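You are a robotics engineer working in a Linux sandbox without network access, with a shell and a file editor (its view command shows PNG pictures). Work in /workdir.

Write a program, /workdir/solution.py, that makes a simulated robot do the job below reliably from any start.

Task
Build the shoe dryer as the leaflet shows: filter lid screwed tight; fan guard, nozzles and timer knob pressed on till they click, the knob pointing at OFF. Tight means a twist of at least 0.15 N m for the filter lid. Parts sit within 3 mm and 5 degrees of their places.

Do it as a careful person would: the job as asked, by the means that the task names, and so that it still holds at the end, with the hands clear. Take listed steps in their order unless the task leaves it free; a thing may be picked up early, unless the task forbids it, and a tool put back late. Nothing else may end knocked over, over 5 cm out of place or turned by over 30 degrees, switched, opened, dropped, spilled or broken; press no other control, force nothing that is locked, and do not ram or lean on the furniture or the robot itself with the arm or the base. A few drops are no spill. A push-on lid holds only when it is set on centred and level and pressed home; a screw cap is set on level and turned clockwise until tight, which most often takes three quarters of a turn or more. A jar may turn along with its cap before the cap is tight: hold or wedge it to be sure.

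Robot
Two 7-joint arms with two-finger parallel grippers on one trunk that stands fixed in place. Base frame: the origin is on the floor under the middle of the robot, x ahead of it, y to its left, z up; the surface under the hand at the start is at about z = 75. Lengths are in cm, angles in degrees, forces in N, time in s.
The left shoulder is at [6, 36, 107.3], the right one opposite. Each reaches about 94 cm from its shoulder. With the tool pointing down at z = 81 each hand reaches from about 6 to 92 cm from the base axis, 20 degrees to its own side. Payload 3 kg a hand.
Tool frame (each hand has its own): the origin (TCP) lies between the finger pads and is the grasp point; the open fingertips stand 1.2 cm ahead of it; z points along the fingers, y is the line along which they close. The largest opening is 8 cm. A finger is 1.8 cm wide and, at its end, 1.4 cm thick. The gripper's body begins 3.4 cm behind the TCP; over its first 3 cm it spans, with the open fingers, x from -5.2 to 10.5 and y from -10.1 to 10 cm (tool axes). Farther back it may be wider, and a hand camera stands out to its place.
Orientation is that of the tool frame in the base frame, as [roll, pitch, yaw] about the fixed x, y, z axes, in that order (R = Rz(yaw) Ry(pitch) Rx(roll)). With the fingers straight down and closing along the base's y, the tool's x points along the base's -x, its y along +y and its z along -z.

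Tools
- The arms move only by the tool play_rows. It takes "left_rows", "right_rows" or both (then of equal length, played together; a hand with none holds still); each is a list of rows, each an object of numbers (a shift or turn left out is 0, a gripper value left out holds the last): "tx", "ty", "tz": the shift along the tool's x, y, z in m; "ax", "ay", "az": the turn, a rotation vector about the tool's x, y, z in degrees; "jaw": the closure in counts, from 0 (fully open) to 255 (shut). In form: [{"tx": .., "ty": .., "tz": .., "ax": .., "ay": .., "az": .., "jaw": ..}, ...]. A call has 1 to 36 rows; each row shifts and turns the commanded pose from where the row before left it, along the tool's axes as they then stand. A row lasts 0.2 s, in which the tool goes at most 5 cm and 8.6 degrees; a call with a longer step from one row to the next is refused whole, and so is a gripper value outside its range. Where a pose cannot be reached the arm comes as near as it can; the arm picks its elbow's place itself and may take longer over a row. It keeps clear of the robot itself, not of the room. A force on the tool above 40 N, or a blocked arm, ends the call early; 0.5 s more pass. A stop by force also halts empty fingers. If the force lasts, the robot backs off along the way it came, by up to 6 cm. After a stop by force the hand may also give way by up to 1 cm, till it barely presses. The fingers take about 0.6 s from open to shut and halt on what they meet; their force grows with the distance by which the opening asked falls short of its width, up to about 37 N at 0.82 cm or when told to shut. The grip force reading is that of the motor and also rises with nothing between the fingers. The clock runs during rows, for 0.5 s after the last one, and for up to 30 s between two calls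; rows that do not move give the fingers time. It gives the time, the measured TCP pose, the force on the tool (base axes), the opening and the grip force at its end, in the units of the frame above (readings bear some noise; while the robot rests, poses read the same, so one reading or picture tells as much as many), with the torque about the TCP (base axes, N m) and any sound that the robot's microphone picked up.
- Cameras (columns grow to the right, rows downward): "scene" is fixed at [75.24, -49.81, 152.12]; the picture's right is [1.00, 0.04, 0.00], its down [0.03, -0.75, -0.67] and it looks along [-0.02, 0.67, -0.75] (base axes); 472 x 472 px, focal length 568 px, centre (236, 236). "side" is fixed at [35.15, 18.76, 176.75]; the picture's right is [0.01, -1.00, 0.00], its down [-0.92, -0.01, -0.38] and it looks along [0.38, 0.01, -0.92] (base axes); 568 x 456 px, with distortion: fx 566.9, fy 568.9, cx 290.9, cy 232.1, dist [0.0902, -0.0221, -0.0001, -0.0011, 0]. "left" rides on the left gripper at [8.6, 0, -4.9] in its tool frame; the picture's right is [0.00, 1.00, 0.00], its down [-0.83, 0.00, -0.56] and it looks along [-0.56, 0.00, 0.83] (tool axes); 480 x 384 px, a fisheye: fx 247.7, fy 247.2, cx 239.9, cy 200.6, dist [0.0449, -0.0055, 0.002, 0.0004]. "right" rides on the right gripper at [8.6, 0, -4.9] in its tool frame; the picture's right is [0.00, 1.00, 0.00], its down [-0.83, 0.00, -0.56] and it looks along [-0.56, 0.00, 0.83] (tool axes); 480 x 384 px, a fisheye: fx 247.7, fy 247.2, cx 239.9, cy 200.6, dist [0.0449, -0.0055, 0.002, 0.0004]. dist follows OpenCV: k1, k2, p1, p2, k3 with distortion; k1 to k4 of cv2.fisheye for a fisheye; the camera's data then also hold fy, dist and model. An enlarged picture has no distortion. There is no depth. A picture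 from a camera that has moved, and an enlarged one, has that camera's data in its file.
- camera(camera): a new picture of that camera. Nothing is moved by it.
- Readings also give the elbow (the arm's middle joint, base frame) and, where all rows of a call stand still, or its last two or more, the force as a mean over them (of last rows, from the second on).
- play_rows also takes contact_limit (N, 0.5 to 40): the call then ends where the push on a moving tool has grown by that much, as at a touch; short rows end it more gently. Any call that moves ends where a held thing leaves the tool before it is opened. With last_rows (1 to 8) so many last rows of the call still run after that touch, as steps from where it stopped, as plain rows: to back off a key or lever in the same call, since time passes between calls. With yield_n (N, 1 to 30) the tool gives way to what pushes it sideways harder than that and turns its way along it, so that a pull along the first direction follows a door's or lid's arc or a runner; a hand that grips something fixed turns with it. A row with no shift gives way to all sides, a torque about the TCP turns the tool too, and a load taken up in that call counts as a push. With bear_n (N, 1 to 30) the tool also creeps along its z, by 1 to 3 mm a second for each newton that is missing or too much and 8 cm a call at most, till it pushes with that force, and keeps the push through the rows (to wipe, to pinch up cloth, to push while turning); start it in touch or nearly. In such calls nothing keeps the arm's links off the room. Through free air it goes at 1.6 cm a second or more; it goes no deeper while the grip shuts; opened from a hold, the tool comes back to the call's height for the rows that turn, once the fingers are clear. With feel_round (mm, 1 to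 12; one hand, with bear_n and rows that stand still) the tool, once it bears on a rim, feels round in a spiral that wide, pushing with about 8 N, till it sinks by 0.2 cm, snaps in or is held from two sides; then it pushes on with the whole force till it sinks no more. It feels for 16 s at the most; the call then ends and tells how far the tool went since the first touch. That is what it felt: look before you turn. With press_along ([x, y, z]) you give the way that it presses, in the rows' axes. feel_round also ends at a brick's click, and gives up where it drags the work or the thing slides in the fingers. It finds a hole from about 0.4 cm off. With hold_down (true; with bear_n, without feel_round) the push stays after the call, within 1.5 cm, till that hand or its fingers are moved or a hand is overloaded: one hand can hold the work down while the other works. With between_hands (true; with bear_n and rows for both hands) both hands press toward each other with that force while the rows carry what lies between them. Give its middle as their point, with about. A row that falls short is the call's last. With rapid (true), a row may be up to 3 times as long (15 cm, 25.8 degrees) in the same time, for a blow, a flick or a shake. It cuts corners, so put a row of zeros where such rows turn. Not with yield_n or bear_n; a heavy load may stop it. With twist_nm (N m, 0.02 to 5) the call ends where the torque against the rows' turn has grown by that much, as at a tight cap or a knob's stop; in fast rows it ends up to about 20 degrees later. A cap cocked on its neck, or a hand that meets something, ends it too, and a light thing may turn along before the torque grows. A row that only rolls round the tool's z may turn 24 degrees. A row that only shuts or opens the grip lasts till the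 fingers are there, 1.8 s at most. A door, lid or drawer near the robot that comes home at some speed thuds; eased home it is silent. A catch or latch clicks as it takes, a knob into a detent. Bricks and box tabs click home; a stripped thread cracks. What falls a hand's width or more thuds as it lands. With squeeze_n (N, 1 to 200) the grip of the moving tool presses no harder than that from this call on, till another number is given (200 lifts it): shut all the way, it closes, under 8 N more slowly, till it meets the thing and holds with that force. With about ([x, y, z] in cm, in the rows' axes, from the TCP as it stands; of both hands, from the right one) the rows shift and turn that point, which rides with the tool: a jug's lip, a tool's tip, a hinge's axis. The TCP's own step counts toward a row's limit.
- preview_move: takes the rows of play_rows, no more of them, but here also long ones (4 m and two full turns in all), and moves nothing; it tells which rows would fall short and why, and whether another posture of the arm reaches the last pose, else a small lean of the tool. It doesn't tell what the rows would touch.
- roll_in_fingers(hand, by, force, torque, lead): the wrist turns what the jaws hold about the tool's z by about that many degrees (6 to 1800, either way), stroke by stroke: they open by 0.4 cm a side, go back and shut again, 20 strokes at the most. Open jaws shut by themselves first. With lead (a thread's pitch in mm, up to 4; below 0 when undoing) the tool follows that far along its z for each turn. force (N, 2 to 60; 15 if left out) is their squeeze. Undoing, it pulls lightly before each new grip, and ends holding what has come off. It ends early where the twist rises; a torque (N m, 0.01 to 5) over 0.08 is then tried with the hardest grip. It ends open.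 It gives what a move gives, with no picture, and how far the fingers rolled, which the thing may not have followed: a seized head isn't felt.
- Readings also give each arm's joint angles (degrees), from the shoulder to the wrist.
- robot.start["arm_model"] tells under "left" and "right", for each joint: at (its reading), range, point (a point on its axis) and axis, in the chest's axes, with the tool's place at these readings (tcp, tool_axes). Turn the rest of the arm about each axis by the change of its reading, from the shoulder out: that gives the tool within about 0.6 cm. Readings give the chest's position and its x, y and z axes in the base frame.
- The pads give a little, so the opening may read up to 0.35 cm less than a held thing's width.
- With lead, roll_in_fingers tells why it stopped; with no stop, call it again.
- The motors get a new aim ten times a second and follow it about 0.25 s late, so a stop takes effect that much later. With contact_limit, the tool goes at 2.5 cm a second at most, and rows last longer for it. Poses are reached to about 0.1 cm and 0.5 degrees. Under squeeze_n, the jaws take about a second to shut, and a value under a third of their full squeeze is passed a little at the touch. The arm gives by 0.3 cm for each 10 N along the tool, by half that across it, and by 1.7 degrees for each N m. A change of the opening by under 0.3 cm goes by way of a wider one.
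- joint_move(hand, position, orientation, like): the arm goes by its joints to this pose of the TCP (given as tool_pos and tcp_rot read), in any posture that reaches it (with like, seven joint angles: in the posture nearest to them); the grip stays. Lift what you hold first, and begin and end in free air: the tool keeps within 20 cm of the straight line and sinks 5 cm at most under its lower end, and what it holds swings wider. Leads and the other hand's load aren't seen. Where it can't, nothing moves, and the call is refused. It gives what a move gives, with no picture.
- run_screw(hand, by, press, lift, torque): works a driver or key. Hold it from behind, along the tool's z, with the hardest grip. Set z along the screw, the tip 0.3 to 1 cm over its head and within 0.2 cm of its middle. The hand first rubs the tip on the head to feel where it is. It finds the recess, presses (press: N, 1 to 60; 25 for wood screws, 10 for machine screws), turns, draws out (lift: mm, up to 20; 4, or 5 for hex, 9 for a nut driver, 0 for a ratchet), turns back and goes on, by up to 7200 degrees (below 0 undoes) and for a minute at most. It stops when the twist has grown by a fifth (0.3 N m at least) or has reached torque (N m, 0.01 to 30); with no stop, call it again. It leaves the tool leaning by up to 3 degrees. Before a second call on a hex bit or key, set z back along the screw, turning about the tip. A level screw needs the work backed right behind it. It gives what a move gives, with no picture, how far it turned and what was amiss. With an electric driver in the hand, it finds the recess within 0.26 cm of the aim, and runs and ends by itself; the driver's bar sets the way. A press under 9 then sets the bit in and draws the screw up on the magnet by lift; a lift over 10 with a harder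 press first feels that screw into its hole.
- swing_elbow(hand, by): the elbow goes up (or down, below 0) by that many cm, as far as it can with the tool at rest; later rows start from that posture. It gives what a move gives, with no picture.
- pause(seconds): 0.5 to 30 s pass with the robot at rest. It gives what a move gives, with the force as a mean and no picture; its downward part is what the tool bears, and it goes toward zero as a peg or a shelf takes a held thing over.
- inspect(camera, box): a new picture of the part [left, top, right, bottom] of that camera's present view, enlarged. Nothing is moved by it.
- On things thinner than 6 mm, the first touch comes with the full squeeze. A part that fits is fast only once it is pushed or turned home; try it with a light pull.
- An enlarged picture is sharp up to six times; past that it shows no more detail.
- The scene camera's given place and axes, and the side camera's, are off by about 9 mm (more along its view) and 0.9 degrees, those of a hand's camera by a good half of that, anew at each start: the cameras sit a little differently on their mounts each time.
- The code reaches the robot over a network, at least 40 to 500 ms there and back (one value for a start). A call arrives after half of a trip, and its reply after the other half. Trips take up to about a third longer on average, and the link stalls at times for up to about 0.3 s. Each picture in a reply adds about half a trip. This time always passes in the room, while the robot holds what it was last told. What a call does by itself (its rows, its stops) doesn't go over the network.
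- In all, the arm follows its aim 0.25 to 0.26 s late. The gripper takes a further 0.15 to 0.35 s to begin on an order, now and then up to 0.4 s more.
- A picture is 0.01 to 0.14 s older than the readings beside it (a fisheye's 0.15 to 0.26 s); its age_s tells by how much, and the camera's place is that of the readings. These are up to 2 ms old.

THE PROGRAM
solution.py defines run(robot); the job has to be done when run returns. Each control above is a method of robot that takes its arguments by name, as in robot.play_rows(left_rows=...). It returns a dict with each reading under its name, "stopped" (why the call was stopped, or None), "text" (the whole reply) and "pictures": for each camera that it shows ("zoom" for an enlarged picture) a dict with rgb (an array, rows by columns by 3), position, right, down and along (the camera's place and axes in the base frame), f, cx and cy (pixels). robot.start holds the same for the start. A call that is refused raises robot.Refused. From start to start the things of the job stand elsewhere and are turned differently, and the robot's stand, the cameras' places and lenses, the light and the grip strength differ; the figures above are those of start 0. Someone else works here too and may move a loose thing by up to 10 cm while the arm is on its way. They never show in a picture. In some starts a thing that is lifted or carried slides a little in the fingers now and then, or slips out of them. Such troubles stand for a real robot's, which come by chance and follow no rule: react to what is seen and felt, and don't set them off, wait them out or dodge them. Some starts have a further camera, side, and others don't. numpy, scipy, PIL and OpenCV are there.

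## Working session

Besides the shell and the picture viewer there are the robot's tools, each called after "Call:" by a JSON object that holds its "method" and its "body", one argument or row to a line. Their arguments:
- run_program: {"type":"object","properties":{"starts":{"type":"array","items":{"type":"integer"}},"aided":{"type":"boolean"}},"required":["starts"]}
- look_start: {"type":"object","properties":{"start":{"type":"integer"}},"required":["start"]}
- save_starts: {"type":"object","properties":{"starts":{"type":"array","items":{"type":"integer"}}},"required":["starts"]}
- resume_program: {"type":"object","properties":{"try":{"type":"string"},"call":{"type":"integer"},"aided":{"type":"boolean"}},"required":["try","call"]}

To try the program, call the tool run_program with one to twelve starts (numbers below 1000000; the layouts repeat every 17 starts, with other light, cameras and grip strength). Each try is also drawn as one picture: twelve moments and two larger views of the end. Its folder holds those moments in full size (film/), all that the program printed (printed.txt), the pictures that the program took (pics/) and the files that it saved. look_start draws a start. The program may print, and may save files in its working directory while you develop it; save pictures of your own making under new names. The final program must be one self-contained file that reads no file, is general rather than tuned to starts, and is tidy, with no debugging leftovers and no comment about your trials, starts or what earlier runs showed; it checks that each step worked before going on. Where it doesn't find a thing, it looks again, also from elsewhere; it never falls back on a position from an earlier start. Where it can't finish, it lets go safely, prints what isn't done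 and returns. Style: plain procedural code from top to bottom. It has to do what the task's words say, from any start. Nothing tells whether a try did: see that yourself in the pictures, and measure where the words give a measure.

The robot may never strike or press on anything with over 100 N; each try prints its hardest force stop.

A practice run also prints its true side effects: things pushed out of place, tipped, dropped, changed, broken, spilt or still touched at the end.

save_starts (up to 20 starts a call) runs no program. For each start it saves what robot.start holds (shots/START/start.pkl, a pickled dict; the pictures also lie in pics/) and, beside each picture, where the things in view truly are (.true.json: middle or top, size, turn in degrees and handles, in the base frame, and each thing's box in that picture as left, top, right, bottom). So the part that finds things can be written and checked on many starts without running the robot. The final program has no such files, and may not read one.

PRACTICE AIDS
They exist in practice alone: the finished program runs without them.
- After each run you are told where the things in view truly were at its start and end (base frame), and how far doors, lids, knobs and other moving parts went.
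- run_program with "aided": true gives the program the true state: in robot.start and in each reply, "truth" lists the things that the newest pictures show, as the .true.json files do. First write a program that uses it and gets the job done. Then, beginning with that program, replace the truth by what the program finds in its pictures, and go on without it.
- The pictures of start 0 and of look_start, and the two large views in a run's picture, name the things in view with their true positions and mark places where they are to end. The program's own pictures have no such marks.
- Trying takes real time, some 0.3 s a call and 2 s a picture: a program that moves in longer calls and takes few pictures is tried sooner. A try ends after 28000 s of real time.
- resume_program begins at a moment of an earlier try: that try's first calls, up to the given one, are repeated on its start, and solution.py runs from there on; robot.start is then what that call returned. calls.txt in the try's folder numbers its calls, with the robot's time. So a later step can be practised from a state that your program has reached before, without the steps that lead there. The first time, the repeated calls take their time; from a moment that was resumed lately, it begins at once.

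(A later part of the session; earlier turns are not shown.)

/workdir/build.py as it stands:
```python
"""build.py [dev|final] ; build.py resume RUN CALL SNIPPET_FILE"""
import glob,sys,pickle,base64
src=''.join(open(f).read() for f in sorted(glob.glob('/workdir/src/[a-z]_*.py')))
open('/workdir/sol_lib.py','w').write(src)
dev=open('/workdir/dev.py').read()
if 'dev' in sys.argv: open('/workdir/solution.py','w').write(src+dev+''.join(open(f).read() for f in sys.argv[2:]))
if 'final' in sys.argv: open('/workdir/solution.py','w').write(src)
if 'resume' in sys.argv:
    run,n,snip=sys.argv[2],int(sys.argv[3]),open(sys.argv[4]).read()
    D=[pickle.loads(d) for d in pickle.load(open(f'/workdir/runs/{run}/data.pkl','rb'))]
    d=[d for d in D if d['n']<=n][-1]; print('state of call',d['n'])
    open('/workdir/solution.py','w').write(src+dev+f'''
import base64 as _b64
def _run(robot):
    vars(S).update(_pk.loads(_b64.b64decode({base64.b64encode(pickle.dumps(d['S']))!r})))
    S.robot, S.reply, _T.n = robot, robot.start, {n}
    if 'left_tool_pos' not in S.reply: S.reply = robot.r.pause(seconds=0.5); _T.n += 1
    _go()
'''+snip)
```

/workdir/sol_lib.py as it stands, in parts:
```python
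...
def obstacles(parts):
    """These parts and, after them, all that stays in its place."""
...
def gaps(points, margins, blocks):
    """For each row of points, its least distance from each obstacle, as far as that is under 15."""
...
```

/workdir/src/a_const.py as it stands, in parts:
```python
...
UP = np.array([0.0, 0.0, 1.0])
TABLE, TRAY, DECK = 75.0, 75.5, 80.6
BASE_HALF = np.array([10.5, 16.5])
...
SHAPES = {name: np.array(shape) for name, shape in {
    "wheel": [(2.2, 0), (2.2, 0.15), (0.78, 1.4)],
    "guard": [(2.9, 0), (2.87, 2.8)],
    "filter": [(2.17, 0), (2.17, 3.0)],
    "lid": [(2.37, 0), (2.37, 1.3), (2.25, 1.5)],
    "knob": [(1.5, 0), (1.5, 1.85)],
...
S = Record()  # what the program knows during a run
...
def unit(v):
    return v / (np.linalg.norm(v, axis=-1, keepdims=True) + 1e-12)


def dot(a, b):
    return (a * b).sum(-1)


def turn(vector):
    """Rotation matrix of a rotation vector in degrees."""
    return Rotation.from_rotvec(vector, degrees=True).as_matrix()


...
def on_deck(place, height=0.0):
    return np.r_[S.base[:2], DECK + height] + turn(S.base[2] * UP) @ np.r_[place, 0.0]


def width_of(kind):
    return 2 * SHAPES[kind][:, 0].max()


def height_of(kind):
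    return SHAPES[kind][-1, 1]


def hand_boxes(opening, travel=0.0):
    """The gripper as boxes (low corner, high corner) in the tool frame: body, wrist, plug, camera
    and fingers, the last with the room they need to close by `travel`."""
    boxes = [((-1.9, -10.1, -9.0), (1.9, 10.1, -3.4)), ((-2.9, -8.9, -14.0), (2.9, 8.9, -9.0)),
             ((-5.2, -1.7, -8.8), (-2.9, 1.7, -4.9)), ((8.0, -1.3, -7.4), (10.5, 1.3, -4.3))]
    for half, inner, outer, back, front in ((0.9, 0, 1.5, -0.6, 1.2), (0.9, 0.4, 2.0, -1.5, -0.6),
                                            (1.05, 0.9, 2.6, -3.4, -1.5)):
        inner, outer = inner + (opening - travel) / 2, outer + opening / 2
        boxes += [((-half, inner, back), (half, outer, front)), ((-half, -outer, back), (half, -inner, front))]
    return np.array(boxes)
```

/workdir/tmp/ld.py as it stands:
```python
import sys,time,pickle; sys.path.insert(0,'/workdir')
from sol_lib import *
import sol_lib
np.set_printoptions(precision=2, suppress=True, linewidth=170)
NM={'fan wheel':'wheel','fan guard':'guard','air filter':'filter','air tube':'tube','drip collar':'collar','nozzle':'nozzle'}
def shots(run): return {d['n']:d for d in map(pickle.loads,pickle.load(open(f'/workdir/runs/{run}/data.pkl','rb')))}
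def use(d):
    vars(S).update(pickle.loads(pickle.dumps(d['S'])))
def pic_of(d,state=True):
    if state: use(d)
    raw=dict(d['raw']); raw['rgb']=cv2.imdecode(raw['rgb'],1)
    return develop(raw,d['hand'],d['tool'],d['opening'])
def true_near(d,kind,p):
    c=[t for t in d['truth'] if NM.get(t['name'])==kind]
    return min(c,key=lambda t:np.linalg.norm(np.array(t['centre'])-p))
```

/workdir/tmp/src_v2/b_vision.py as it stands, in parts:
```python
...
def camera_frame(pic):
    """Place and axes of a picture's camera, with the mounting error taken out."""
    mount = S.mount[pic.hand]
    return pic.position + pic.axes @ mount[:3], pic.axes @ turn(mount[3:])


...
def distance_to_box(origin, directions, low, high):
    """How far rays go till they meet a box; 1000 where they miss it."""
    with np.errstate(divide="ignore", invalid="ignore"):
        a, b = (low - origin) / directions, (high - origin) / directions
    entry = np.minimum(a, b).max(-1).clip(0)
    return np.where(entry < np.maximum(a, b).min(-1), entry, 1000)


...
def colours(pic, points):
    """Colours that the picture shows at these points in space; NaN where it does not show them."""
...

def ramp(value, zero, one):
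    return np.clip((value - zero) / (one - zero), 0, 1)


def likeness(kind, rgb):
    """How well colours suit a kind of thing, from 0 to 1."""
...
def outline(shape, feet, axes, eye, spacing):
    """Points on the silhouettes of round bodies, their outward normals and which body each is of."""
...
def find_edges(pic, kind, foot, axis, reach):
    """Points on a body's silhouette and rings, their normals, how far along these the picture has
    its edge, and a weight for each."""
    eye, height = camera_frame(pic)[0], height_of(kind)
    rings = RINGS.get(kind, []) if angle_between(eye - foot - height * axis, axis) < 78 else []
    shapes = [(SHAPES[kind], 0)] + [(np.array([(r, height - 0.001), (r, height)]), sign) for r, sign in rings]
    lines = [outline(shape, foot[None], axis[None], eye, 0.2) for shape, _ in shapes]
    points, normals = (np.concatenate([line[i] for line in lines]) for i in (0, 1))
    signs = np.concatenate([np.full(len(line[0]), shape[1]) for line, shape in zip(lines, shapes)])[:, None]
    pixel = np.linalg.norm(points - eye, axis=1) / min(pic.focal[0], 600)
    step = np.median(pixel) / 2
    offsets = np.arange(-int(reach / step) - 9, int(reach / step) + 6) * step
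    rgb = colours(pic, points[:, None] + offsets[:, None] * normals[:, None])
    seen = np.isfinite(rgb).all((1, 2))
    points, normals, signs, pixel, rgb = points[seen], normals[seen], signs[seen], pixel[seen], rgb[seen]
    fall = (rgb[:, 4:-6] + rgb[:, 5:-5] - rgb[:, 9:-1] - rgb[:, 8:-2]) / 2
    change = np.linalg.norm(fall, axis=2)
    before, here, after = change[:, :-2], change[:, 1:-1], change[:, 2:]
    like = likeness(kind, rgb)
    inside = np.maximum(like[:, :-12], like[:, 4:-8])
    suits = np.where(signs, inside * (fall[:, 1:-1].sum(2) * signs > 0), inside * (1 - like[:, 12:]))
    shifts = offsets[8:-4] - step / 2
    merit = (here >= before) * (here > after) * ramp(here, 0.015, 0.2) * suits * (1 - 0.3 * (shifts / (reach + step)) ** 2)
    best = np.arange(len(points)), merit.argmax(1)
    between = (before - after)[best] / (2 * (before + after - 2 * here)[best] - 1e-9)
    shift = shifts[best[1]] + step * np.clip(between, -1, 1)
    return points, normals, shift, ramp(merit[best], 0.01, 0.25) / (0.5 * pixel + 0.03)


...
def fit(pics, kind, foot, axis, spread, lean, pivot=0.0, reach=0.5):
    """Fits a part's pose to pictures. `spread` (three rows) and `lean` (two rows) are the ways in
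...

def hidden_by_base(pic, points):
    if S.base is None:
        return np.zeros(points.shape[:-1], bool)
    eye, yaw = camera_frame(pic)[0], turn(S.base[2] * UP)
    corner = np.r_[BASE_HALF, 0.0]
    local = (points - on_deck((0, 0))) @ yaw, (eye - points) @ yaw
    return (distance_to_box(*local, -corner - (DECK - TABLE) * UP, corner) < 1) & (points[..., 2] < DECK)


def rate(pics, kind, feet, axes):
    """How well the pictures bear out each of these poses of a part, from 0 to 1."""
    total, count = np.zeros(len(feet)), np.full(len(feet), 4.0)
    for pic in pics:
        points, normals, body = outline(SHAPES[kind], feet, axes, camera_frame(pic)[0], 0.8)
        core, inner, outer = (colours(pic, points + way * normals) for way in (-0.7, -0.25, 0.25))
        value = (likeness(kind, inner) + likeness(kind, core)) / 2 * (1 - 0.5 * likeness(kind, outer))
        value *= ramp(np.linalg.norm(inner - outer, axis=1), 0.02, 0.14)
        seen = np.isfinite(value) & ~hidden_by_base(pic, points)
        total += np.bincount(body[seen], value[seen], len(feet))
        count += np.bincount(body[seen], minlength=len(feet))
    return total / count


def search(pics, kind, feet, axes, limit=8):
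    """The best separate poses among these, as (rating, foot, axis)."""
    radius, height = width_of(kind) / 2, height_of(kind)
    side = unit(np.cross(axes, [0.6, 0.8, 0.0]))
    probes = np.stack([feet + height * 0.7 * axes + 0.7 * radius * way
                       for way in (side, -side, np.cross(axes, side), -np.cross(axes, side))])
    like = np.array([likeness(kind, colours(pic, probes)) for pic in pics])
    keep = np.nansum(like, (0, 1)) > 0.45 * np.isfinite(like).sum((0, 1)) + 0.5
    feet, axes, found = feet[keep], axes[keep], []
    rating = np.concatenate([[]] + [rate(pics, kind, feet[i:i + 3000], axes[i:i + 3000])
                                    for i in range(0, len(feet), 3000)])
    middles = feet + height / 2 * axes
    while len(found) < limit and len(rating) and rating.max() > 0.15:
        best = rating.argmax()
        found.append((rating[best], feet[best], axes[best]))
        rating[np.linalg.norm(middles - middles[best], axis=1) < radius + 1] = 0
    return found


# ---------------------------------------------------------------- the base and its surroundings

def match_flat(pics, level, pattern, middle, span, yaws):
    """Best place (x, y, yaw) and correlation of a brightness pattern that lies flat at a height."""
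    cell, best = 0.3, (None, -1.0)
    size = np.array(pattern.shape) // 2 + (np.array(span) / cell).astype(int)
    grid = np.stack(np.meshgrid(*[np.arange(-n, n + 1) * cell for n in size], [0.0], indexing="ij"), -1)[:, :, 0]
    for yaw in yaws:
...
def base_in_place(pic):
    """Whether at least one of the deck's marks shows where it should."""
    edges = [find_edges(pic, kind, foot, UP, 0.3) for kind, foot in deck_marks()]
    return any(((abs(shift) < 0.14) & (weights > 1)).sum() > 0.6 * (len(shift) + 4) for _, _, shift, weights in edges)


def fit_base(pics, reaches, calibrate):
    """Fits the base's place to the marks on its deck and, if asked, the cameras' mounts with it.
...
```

View /workdir/tmp/a.png

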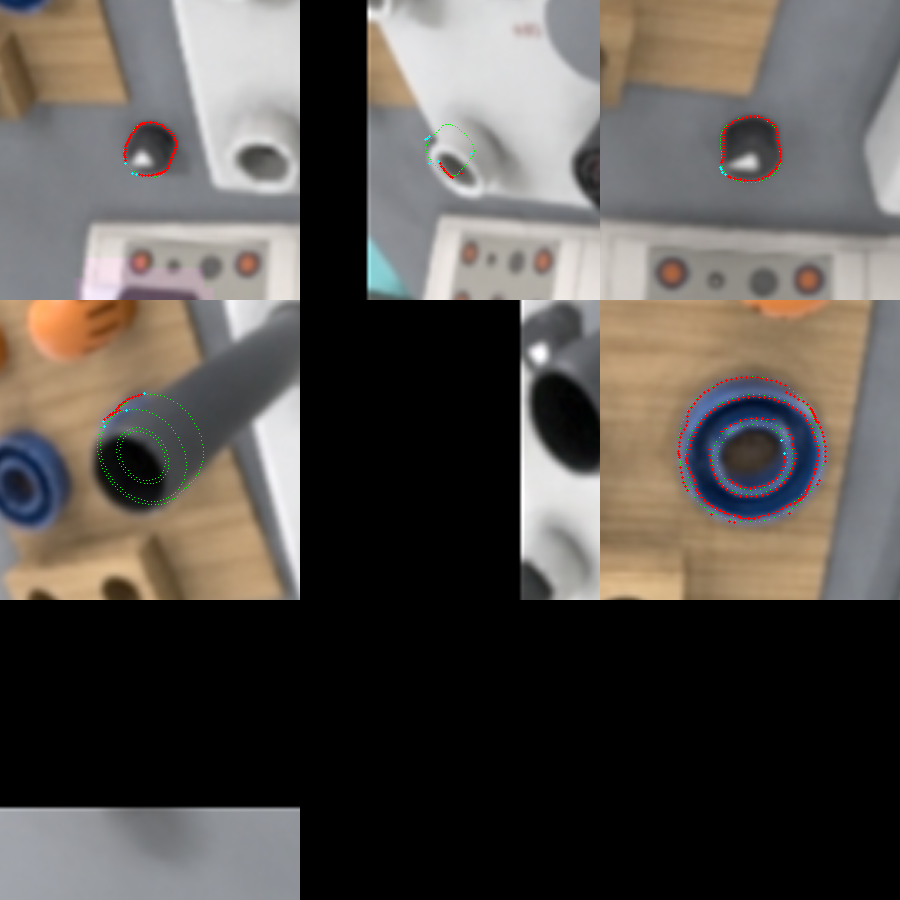

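```bash
cd /workdir; cp -r src tmp/src_v3; python3 - <<'E'
def sub(f,a,b):
    p='/workdir/src/'+f; s=open(p).read(); assert s.count(a)==1,(f,a,s.count(a)); open(p,'w').write(s.replace(a,b))
sub('b_vision.py','''def hidden_by_base(pic, points):
    if S.base is None:
        return np.zeros(points.shape[:-1], bool)
    eye, yaw = camera_frame(pic)[0], turn(S.base[2] * UP)
    corner = np.r_[BASE_HALF, 0.0]
    local = (points - on_deck((0, 0))) @ yaw, (eye - points) @ yaw
    return (distance_to_box(*local, -corner - (DECK - TABLE) * UP, corner) < 1) & (points[..., 2] < DECK)


''','')
sub('b_vision.py','''def ramp(value, zero, one):
    return np.clip((value - zero) / (one - zero), 0, 1)


''','''def hidden(pic, points):
    """Whether the base or a standing part hides these points from the camera."""
    if S.base is None:
        return np.zeros(points.shape[:-1], bool)
    sight, yaw, corner = camera_frame(pic)[0] - points, turn(S.base[2] * UP), np.r_[BASE_HALF, 0.0]
    reach = distance_to_box((points - on_deck((0, 0))) @ yaw, sight @ yaw, -corner - (DECK - TABLE) * UP, corner)
    covered, flat = (reach < 1) & (points[..., 2] < DECK - 0.5), sight[..., :2]
    for part in S.parts:
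        if part.axis[2] > 0.99 and not (S.held and S.held.part is part):
            radius, offset = width_of(part.kind) / 2, part.foot[:2] - points[..., :2]
            below_top = ((part.foot[2] + height_of(part.kind) - points[..., 2]) / sight[..., 2]).clip(0, 1)
            nearest = offset - np.clip(dot(offset, flat) / dot(flat, flat), 0, below_top)[..., None] * flat
            covered |= (dot(nearest, nearest) < radius ** 2) & (dot(offset, offset) > (radius + 0.6) ** 2)
    return covered


''')
sub('a_const.py','''def turn(vector):''','''def ramp(value, zero, one):
    return np.clip((value - zero) / (one - zero), 0, 1)


def turn(vector):''')
sub('b_vision.py','seen = np.isfinite(rgb).all((1, 2))','seen = np.isfinite(rgb).all((1, 2)) & ~hidden(pic, points)')
sub('b_vision.py','~hidden_by_base(pic, points)','~hidden(pic, points)')
sub('b_vision.py','hidden_by_base(pic, points)','hidden(pic, points)')
E
python3 build.py; cat > tmp/u3.py <<'E'
# single-picture base fits at the pre-insertion looks
from ld import *
import re
for s in sys.argv[1:]:
    run=f'011_start{s}'; D=shots(run); L=open(f'/workdir/runs/{run}/log.txt').read().split('\n'); out=[]
    for l in L:
        if 'PLAN' in l: pl=re.search(r'to (\(.*?\)|None)',l)[1]; kind=l.split()[3]
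        if ' hold ' in l and pl!='None':
            n=int(l.split()[1][1:]); n=n if n in D and D[n]['raw'].get('dist') is not None else n-1
            pic=pic_of(D[n]); g0=on_deck(eval(pl)); ok=base_in_place(pic)
            sh=fit_base([pic],(0.45,0.3,0.2,0.12),False); d=(on_deck(eval(pl))-g0)[:2]
            out.append(f"{kind[:2]} {d[0]:.2f},{d[1]:.2f}/{sh:.2f}"+('' if ok else '!'))
    print(s,' '.join(out),flush=True)
E
cd tmp; export OMP_NUM_THREADS=1; python3 u3.py 40 41 43 46 47 49 53
```

```text
40 wh 0.05,-0.01/0.98 gu 0.02,0.00/0.80 fi 0.05,-0.00/0.36 li -0.19,0.01/0.22 kn -0.01,0.06/0.65 tu 0.05,0.01/0.65 tu 0.17,-0.06/0.52 tu 0.06,0.12/0.40 tu 0.03,0.05/0.50 co -0.05,-0.07/0.49 co 0.04,-0.16/0.31 co 0.06,0.03/0.44 co 0.04,-0.03/0.40 no 0.01,0.04/0.51 no 0.06,-0.04/0.47 no -0.02,0.06/0.43 no 0.01,-0.03/0.34
41 wh 0.03,-0.01/0.97 gu -0.01,0.00/0.80 fi 0.02,0.01/0.50 li -0.02,-0.00/0.40 kn -0.12,0.07/0.44 tu -0.01,0.04/0.70 tu 0.02,0.03/0.56 tu 0.02,-0.01/0.37 tu 0.06,-0.04/0.51 co -0.07,-0.01/0.48 co 0.02,0.01/0.51 co -0.13,-0.01/0.44 co -0.01,0.00/0.36 no 0.02,0.03/0.55 no 0.04,-0.01/0.46 no -0.06,0.03/0.47 no 0.01,-0.01/0.31
43 wh -0.00,-0.01/0.93 gu -0.01,0.00/0.78 fi -0.01,-0.00/0.46 li -0.06,-0.03/0.36 kn -0.02,0.02/0.60 tu -0.01,-0.01/0.66 tu 0.04,-0.05/0.57 tu 0.04,-0.00/0.53 tu -0.02,0.01/0.52 co -0.04,0.08/0.41 co -0.08,0.03/0.35 co -0.02,-0.05/0.39 co -0.05,-0.03/0.34 no -0.04,-0.05/0.60 no -0.05,-0.02/0.46 no -0.03,-0.03/0.49 no -0.05,-0.02/0.33
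46 wh 0.02,0.03/1.00 gu 0.00,0.04/0.87 fi 0.01,0.00/0.52 li 0.00,0.03/0.47 kn 0.01,0.01/0.56 tu 0.03,0.04/0.62 tu -0.03,0.00/0.51 tu 0.04,-0.03/0.49 tu -0.43,-0.38/0.32! tu 0.00,0.00/0.00! tu 0.03,-0.03/0.31 co 0.04,0.03/0.68 co -0.02,0.03/0.39 co -0.03,-0.07/0.54 co 0.05,0.02/0.42 no 0.01,0.03/0.51 no 0.06,-0.04/0.43 no -0.01,-0.02/0.41 no 0.00,0.03/0.34
47 wh 0.04,-0.02/0.98 gu 0.03,0.01/0.83 fi 0.04,0.02/0.51 li 0.01,0.01/0.43 kn -0.06,-0.03/0.92 tu -0.29,0.02/0.72 tu -0.07,-0.03/0.52 tu -0.30,0.04/0.35! tu 0.04,0.21/0.23! tu -0.21,0.09/0.50 tu 0.11,0.07/0.37 co -0.37,0.05/0.46! co 0.00,0.00/0.00! co -0.35,-0.00/0.57! co -0.13,0.01/0.54 co -0.30,0.10/0.42 co -0.02,0.09/0.38 no -0.33,-0.01/0.52! no 0.00,0.00/0.00! no -0.32,-0.03/0.53! no -0.03,-0.02/0.45 no -0.30,0.11/0.41! no 0.00,0.00/0.00! no -0.24,0.06/0.47
49 wh -0.02,0.00/0.98 gu -0.00,-0.03/0.83 fi -0.02,-0.03/0.58 li -0.01,-0.00/0.48 kn -0.02,0.10/0.67 tu -0.04,0.01/0.60 tu -0.01,-0.00/0.45 tu 0.04,0.05/0.54 tu -0.03,-0.06/0.51 co -0.04,0.10/0.35 co -0.06,0.01/0.51 co 0.04,-0.04/0.37 co -0.01,0.02/0.25! co 0.00,0.00/0.00! co -0.06,0.01/0.29 no -0.03,-0.04/0.52 no -0.06,0.01/0.38 no -0.10,0.00/0.35 no -0.07,0.02/0.30
53 wh 0.04,0.03/0.99 gu 0.01,0.01/0.82 fi 0.04,0.02/0.52 li 0.04,0.05/0.47 kn 0.11,-0.11/0.80 tu 0.03,-0.00/0.68 tu 0.13,-0.07/0.45 tu 0.05,-0.02/0.39 tu 0.08,-0.15/0.39 co -0.14,0.01/0.38 co -0.04,0.02/0.69 co 0.05,-0.05/0.47 co 0.00,-0.02/0.37 no -0.01,-0.02/0.50 no 0.05,-0.02/0.48 no 0.03,-0.03/0.44 no -0.03,0.01/0.34
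```

```bash
cd /workdir/tmp; cat > u4.py <<'E'
from ld import *
for run in ('009_start0','009_start3','009_start5','010_start18','011_start47'):
    D=shots(run); last=None; print(run,len(D),list(D[max(D)]['S']))
    for n,d in D.items():
        t=[(NM[t['name']],t['centre'],t['tilt'],t['yaw']) for t in d['truth'] if t['name'] in NM and t['tilt']>8 and t['centre'][2]<92]
        if t and d['tool'][0][2]>100 and t!=last: print(' ',n,d['hand'][0],d['tool'][0].round(),t); last=t
E
python3 u4.py | cut -c1-330 | awk 'length($0)>0' | head -48
```

```text
009_start0 70 ['held', 'working', 'clicked', 'shoulder', 'mount', 'white', 'base', 'leaflet', 'wall', 'parts', 'fixtures']
  229 l [ 83.   7. 103.] [('tube', [92.8, 5.3, 76.3], 90, 176.0)]
009_start3 58 ['held', 'working', 'clicked', 'shoulder', 'mount', 'white', 'base', 'leaflet', 'wall', 'parts', 'fixtures']
  173 l [ 76.  10. 103.] [('tube', [80.0, -1.9, 76.8], 90, 59.0)]
  196 l [ 75.  34. 103.] [('tube', [80.0, -1.9, 76.8], 90, 59.0), ('tube', [87.8, 33.6, 76.3], 90, -154.0)]
  223 r [ 65.   9. 103.] [('tube', [80.0, -1.9, 76.8], 90, 59.0), ('tube', [87.8, 33.6, 76.3], 90, -154.0), ('tube', [71.2, 10.2, 84.4], 90, -86.0)]
  241 l [ 66.  22. 108.] [('tube', [80.0, -1.9, 76.8], 90, 59.0), ('tube', [46.5, 25.7, 76.3], 90, -168.0), ('tube', [87.8, 33.6, 76.3], 90, -154.0), ('tube', [71.2, 10.2, 84.4], 90, -86.0)]
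009_start5 88 ['held', 'working', 'clicked', 'shoulder', 'mount', 'white', 'base', 'leaflet', 'wall', 'parts', 'fixtures']
  219 l [ 83.  36. 103.] [('tube', [96.8, 36.8, 76.3], 90, 138.0)]
  391 l [ 66.  22. 108.] [('tube', [96.8, 36.8, 76.3], 90, 138.0), ('nozzle', [62.9, -9.8, 77.4], 95, -67.0)]
010_start18 54 ['held', 'working', 'clicked', 'failed', 'shoulder', 'mount', 'white', 'base', 'leaflet', 'wall', 'parts', 'fixtures', 'trusting']
011_start47 111 ['held', 'working', 'clicked', 'failed', 'engaged', 'shoulder', 'mount', 'white', 'base', 'leaflet', 'wall', 'parts', 'fixtures', 'trusting']
  694 r [ 68.  -8. 102.] [('nozzle', [53.6, -6.0, 78.0], 12, -95.0)]
```

```bash
cd /workdir; python3 - <<'E'
def sub(f,a,b):
    p='/workdir/src/'+f; s=open(p).read(); assert s.count(a)==1,(f,a,s.count(a)); open(p,'w').write(s.replace(a,b))
s=open('/workdir/src/b_vision.py').read()
a=s.index('def rate(pics'); b=s.index('# ---------------------------------------------------------------- the base and its')
s=s[:a]+'''def rate(pics, kind, feet, axes):
    """How well the pictures bear out each of these poses of a part, from 0 to 1."""
    if len(feet) > 2000:
        return np.concatenate([rate(pics, kind, feet[i:i + 2000], axes[i:i + 2000]) for i in range(0, len(feet), 2000)])
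    total, count = np.zeros(len(feet)), np.full(len(feet), 4.0)
    for pic in pics:
        points, normals, body = outline(SHAPES[kind], feet, axes, camera_frame(pic)[0], 0.8)
        core, inner, outer = (colours(pic, points + way * normals) for way in (-0.7, -0.25, 0.25))
        value = (likeness(kind, inner) + likeness(kind, core)) / 2 * (1 - 0.5 * likeness(kind, outer))
        value *= ramp(np.linalg.norm(inner - outer, axis=1), 0.02, 0.14)
        seen = np.isfinite(value)
        seen[seen] = ~hidden(pic, points[seen])
        total += np.bincount(body[seen], value[seen], len(feet))
        count += np.bincount(body[seen], minlength=len(feet))
    return total / count


def plausible(pics, kind, middles, axes):
    """Which of these poses have a part's colours at a few points inside it."""
    radius, height = width_of(kind) / 2, height_of(kind)
    side = unit(np.cross(axes, [0.6, 0.8, 0.001]))
    probes = np.stack([middles + 0.7 * radius * way + rise * height * axes for way, rise in
                       ((side, 0.3), (-side, 0.3), (np.cross(axes, side), -0.2), (-np.cross(axes, side), -0.2))])
    like = np.array([np.where(hidden(pic, middles), np.nan, likeness(kind, colours(pic, probes))) for pic in pics])
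    return np.nansum(like, (0, 1)) > 0.45 * np.isfinite(like).sum((0, 1)) + 0.5


def search(pics, kind, middles, axes, limit, rounds=0):
    """The best separate poses among these, as (rating, foot, axis). In further rounds the best
    ones of each neighbourhood are varied at random."""
    height, keep = height_of(kind), plausible(pics, kind, middles, axes)
    middles, axes, found = middles[keep], axes[keep], []
    rating = rate(pics, kind, middles - height / 2 * axes, axes) if keep.any() else np.zeros(0)
    for spread in np.linspace(0.7, 0.15, rounds * keep.any()):
        order = np.argsort(-rating)
        cells = np.c_[middles // 1.5, abs(axes) // 0.4][order]
        best = order[np.sort(np.unique(cells, axis=0, return_index=True)[1])[:200]].repeat(10)
        noise = S.random.normal(0, spread, (len(best), 7)) * (np.arange(len(best)) % 10 > 0)[:, None]
        middles = middles[best] + 0.6 * noise[:, :3] + noise[:, 3:4] * height / 8 * axes[best]
        axes = unit(axes[best] + noise[:, 4:] * 1.5 / max(height, 4))
        rating = rate(pics, kind, middles - height / 2 * axes, axes)
    while len(found) < limit and len(rating) and rating.max() > 0.15:
        best = rating.argmax()
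        found.append((rating[best], middles[best] - height / 2 * axes[best], axes[best]))
        along = np.clip((middles - middles[best]) @ axes[best], -height / 2, height / 2)
        rating[np.linalg.norm(middles - middles[best] - np.outer(along, axes[best]), axis=1) < width_of(kind) / 2 + 1] = 0
    return found


'''+s[b:]
open('/workdir/src/b_vision.py','w').write(s)
sub('a_const.py','''def hand_boxes(''','''def depth_of(kind, axes):
    """How far a part reaches down from its middle."""
    radius, level = SHAPES[kind].T
    rise = axes[..., 2:]
    return (radius * np.sqrt((1 - rise ** 2).clip(0)) - (level - level[-1] / 2) * rise).max(-1)


def hand_boxes(''')
E
python3 build.py; cat > tmp/u5.py <<'E'
from ld import *
from dbg import crop
S.random=np.random.default_rng(0)
def random_poses(kind,low,high,count):
    axes=unit(S.random.normal(size=(count,3))*np.where(S.random.random((count,1))<0.5,[1,1,0.02],1))
    middles=np.c_[S.random.uniform(low,high,(count,2)),np.zeros(count)]
    over=(abs((middles-on_deck((0,0)))@turn(S.base[2]*UP))[:,:2]<BASE_HALF).all(1)
    middles[:,2]=np.where(over,DECK,TABLE)+depth_of(kind,axes)+S.random.exponential(0.9,count)
    blocks=obstacles(S.parts)
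    free=gaps(middles[:,None],np.zeros(1),blocks).min(1)>0.4
    return middles[free],axes[free]
ims=[]
for run,n0,kind,k in (('009_start3',241,'tube',4),('009_start5',391,'nozzle',1),('009_start5',391,'tube',1),('010_start18',332,'knob',1),('011_start47',694,'nozzle',1),('011_start45',225,'knob',1)):
    D=shots(run); ns=[n for n in D if n>=n0-3 and D[n]['tool'][0][2]>100][:3]; pics=[pic_of(D[n]) for n in ns]; S.held=None
    S.parts=[p for p in S.parts if p.kind!=kind or (p.place is not None and run!='009_start3')]
    if run=='009_start5': S.parts=[p for p in S.parts if not(p.place==(5.8,12.2))]
    t0=time.time(); m,a=random_poses(kind,(36,-24),(102,S.wall),400000); t1=time.time()
    print(run,ns,kind,len(m),plausible(pics,kind,m,a).sum(),'true',{(tuple(t['centre']),t['tilt']) for n in ns for t in D[n]['truth'] if NM.get(t['name'])==kind and t['tilt']>8})
    t2=time.time(); F=search(pics,kind,m,a,k+3,5); print('  time %.1f %.1f'%(t1-t0,time.time()-t2))
    for r,f,ax in F:
        o=fit(pics,kind,f,ax,np.eye(3)*.4,np.array([unit(np.cross(ax,[.6,.8,.01])),np.cross(ax,unit(np.cross(ax,[.6,.8,.01])))])*8)
        print('   %.2f'%r,f+height_of(kind)/2*ax,ax,'->',o.foot+height_of(kind)/2*o.axis,o.axis,'%.2f'%o.share,o.support)
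E
cd tmp; export OMP_NUM_THREADS=1; python3 u5.py
```

```text
009_start3 [241, 245, 251] tube 352434 14018 true {((87.8, 33.6, 76.3), 90), ((46.5, 25.7, 76.3), 90), ((71.2, 10.2, 84.4), 90), ((80.0, -1.9, 76.8), 90)}
  time 0.8 12.5
   0.66 [ 54.09 -14.92  82.36] [ 0.1  -0.77 -0.63] -> [ 54.09 -14.92  82.36] [ 0.1  -0.77 -0.63] 0.00 0
   0.60 [71.04 10.29 84.03] [-1.   -0.07 -0.03] -> [71.19 10.25 84.36] [-1.   -0.07  0.  ] 0.72 183
   0.58 [50.42 13.57 82.22] [ 0.26 -0.65  0.71] -> [50.47 13.61 82.24] [ 0.26 -0.65  0.71] 0.62 64
   0.53 [63.54 12.16 89.29] [ 0.18 -0.43 -0.89] -> [63.62 12.13 89.26] [ 0.13 -0.43 -0.89] 0.61 68
   0.53 [87.45 33.79 76.4 ] [ 0.43 -0.9   0.01] -> [87.74 33.61 76.26] [ 0.44 -0.9   0.01] 0.68 203
   0.49 [48.84 23.83 78.88] [-0.03 -0.99 -0.12] -> [49.   23.64 79.15] [ 0.   -1.   -0.07] 0.61 14
   0.46 [ 79.34 -19.75  84.28] [-0.41  0.39  0.82] -> [ 79.39 -19.87  84.05] [-0.4   0.35  0.85] 0.35 -124
009_start5 [391, 395, 401] nozzle 355403 2279 true {((62.9, -9.8, 77.4), 95)}
  time 0.9 6.1
   0.91 [69.74 56.9  78.2 ] [0.04 0.09 1.  ] -> [69.74 56.92 78.35] [-0.  0.  1.] 0.74 111
   0.88 [62.92 -9.85 77.35] [-0.97 -0.24 -0.1 ] -> [62.98 -9.77 77.33] [-0.98 -0.15 -0.12] 0.79 100
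   0.87 [69.35 47.78 77.97] [ 0.01 -0.03  1.  ] -> [69.47 47.74 78.38] [0.   0.01 1.  ] 0.71 102
009_start5 [391, 395, 401] tube 357645 4009 true {((96.8, 36.8, 76.3), 90)}
  time 0.8 7.6
   0.49 [ 65.07 -24.71  81.4 ] [ 0.23 -0.54 -0.81] -> [ 65.05 -24.67  81.36] [ 0.22 -0.57 -0.79] 0.50 0
   0.45 [ 58.66 -21.24  80.19] [0.43 0.34 0.83] -> [ 58.88 -21.25  80.15] [0.46 0.35 0.82] 0.41 -38
   0.44 [ 58.64 -23.95  82.45] [-0.36 -0.5  -0.79] -> [ 58.31 -23.95  82.43] [-0.36 -0.47 -0.8 ] 0.32 -62
   0.43 [ 73.04 -19.27  85.03] [ 0.31 -0.36 -0.88] -> [ 72.74 -19.3   85.21] [ 0.27 -0.36 -0.89] 0.42 -47
010_start18 [332, 337, 347] knob 348388 30683 true set()
  time 0.7 8.4
   0.62 [53.74 36.74 76.06] [-0.57  0.09 -0.82] -> [53.69 36.9  76.02] [-0.54  0.09 -0.84] 0.58 25
   0.61 [54.56 -5.54 79.86] [-0.98  0.2   0.07] -> [54.46 -5.75 80.1 ] [-0.97  0.23  0.08] 0.58 22
   0.59 [54.2  -8.3  76.47] [ 0.95 -0.31 -0.09] -> [54.07 -8.48 76.63] [ 0.95 -0.3  -0.12] 0.53 8
   0.58 [ 60.65 -17.06  80.2 ] [-0.05  0.72 -0.69] -> [ 60.74 -17.11  80.21] [-0.04  0.69 -0.72] 0.64 13
011_start47 [694, 703, 708] nozzle 346176 633 true {((53.6, -6.0, 78.0), 12)}
  time 0.6 4.9
   0.84 [53.91 -6.02 77.89] [-0.11  0.02  0.99] -> [53.67 -6.06 77.93] [-0.17  0.03  0.98] 0.75 97
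   0.53 [54.19 -2.91 80.76] [-0.06 -0.62 -0.78] -> [54.18 -2.97 80.72] [-0.04 -0.65 -0.76] 0.28 -109
011_start45 [225, 230, 237] knob 353720 23799 true set()
  time 0.7 7.5
   0.50 [89.49  0.23 75.86] [-0.23 -0.42  0.88] -> [89.63  0.01 75.73] [-0.2  -0.4   0.89] 0.53 10
   0.47 [ 53.48 -17.89  80.18] [ 0.56 -0.66 -0.5 ] -> [ 53.48 -17.89  80.18] [ 0.56 -0.66 -0.5 ] 0.00 0
   0.47 [ 52.71 -22.44  76.17] [ 0.44 -0.71 -0.55] -> [ 52.71 -22.44  76.17] [ 0.44 -0.71 -0.55] 0.00 0
   0.46 [ 54.38 -15.22  82.49] [ 0.51 -0.68 -0.53] -> [ 54.38 -15.22  82.49] [ 0.51 -0.68 -0.53] 0.00 0
```

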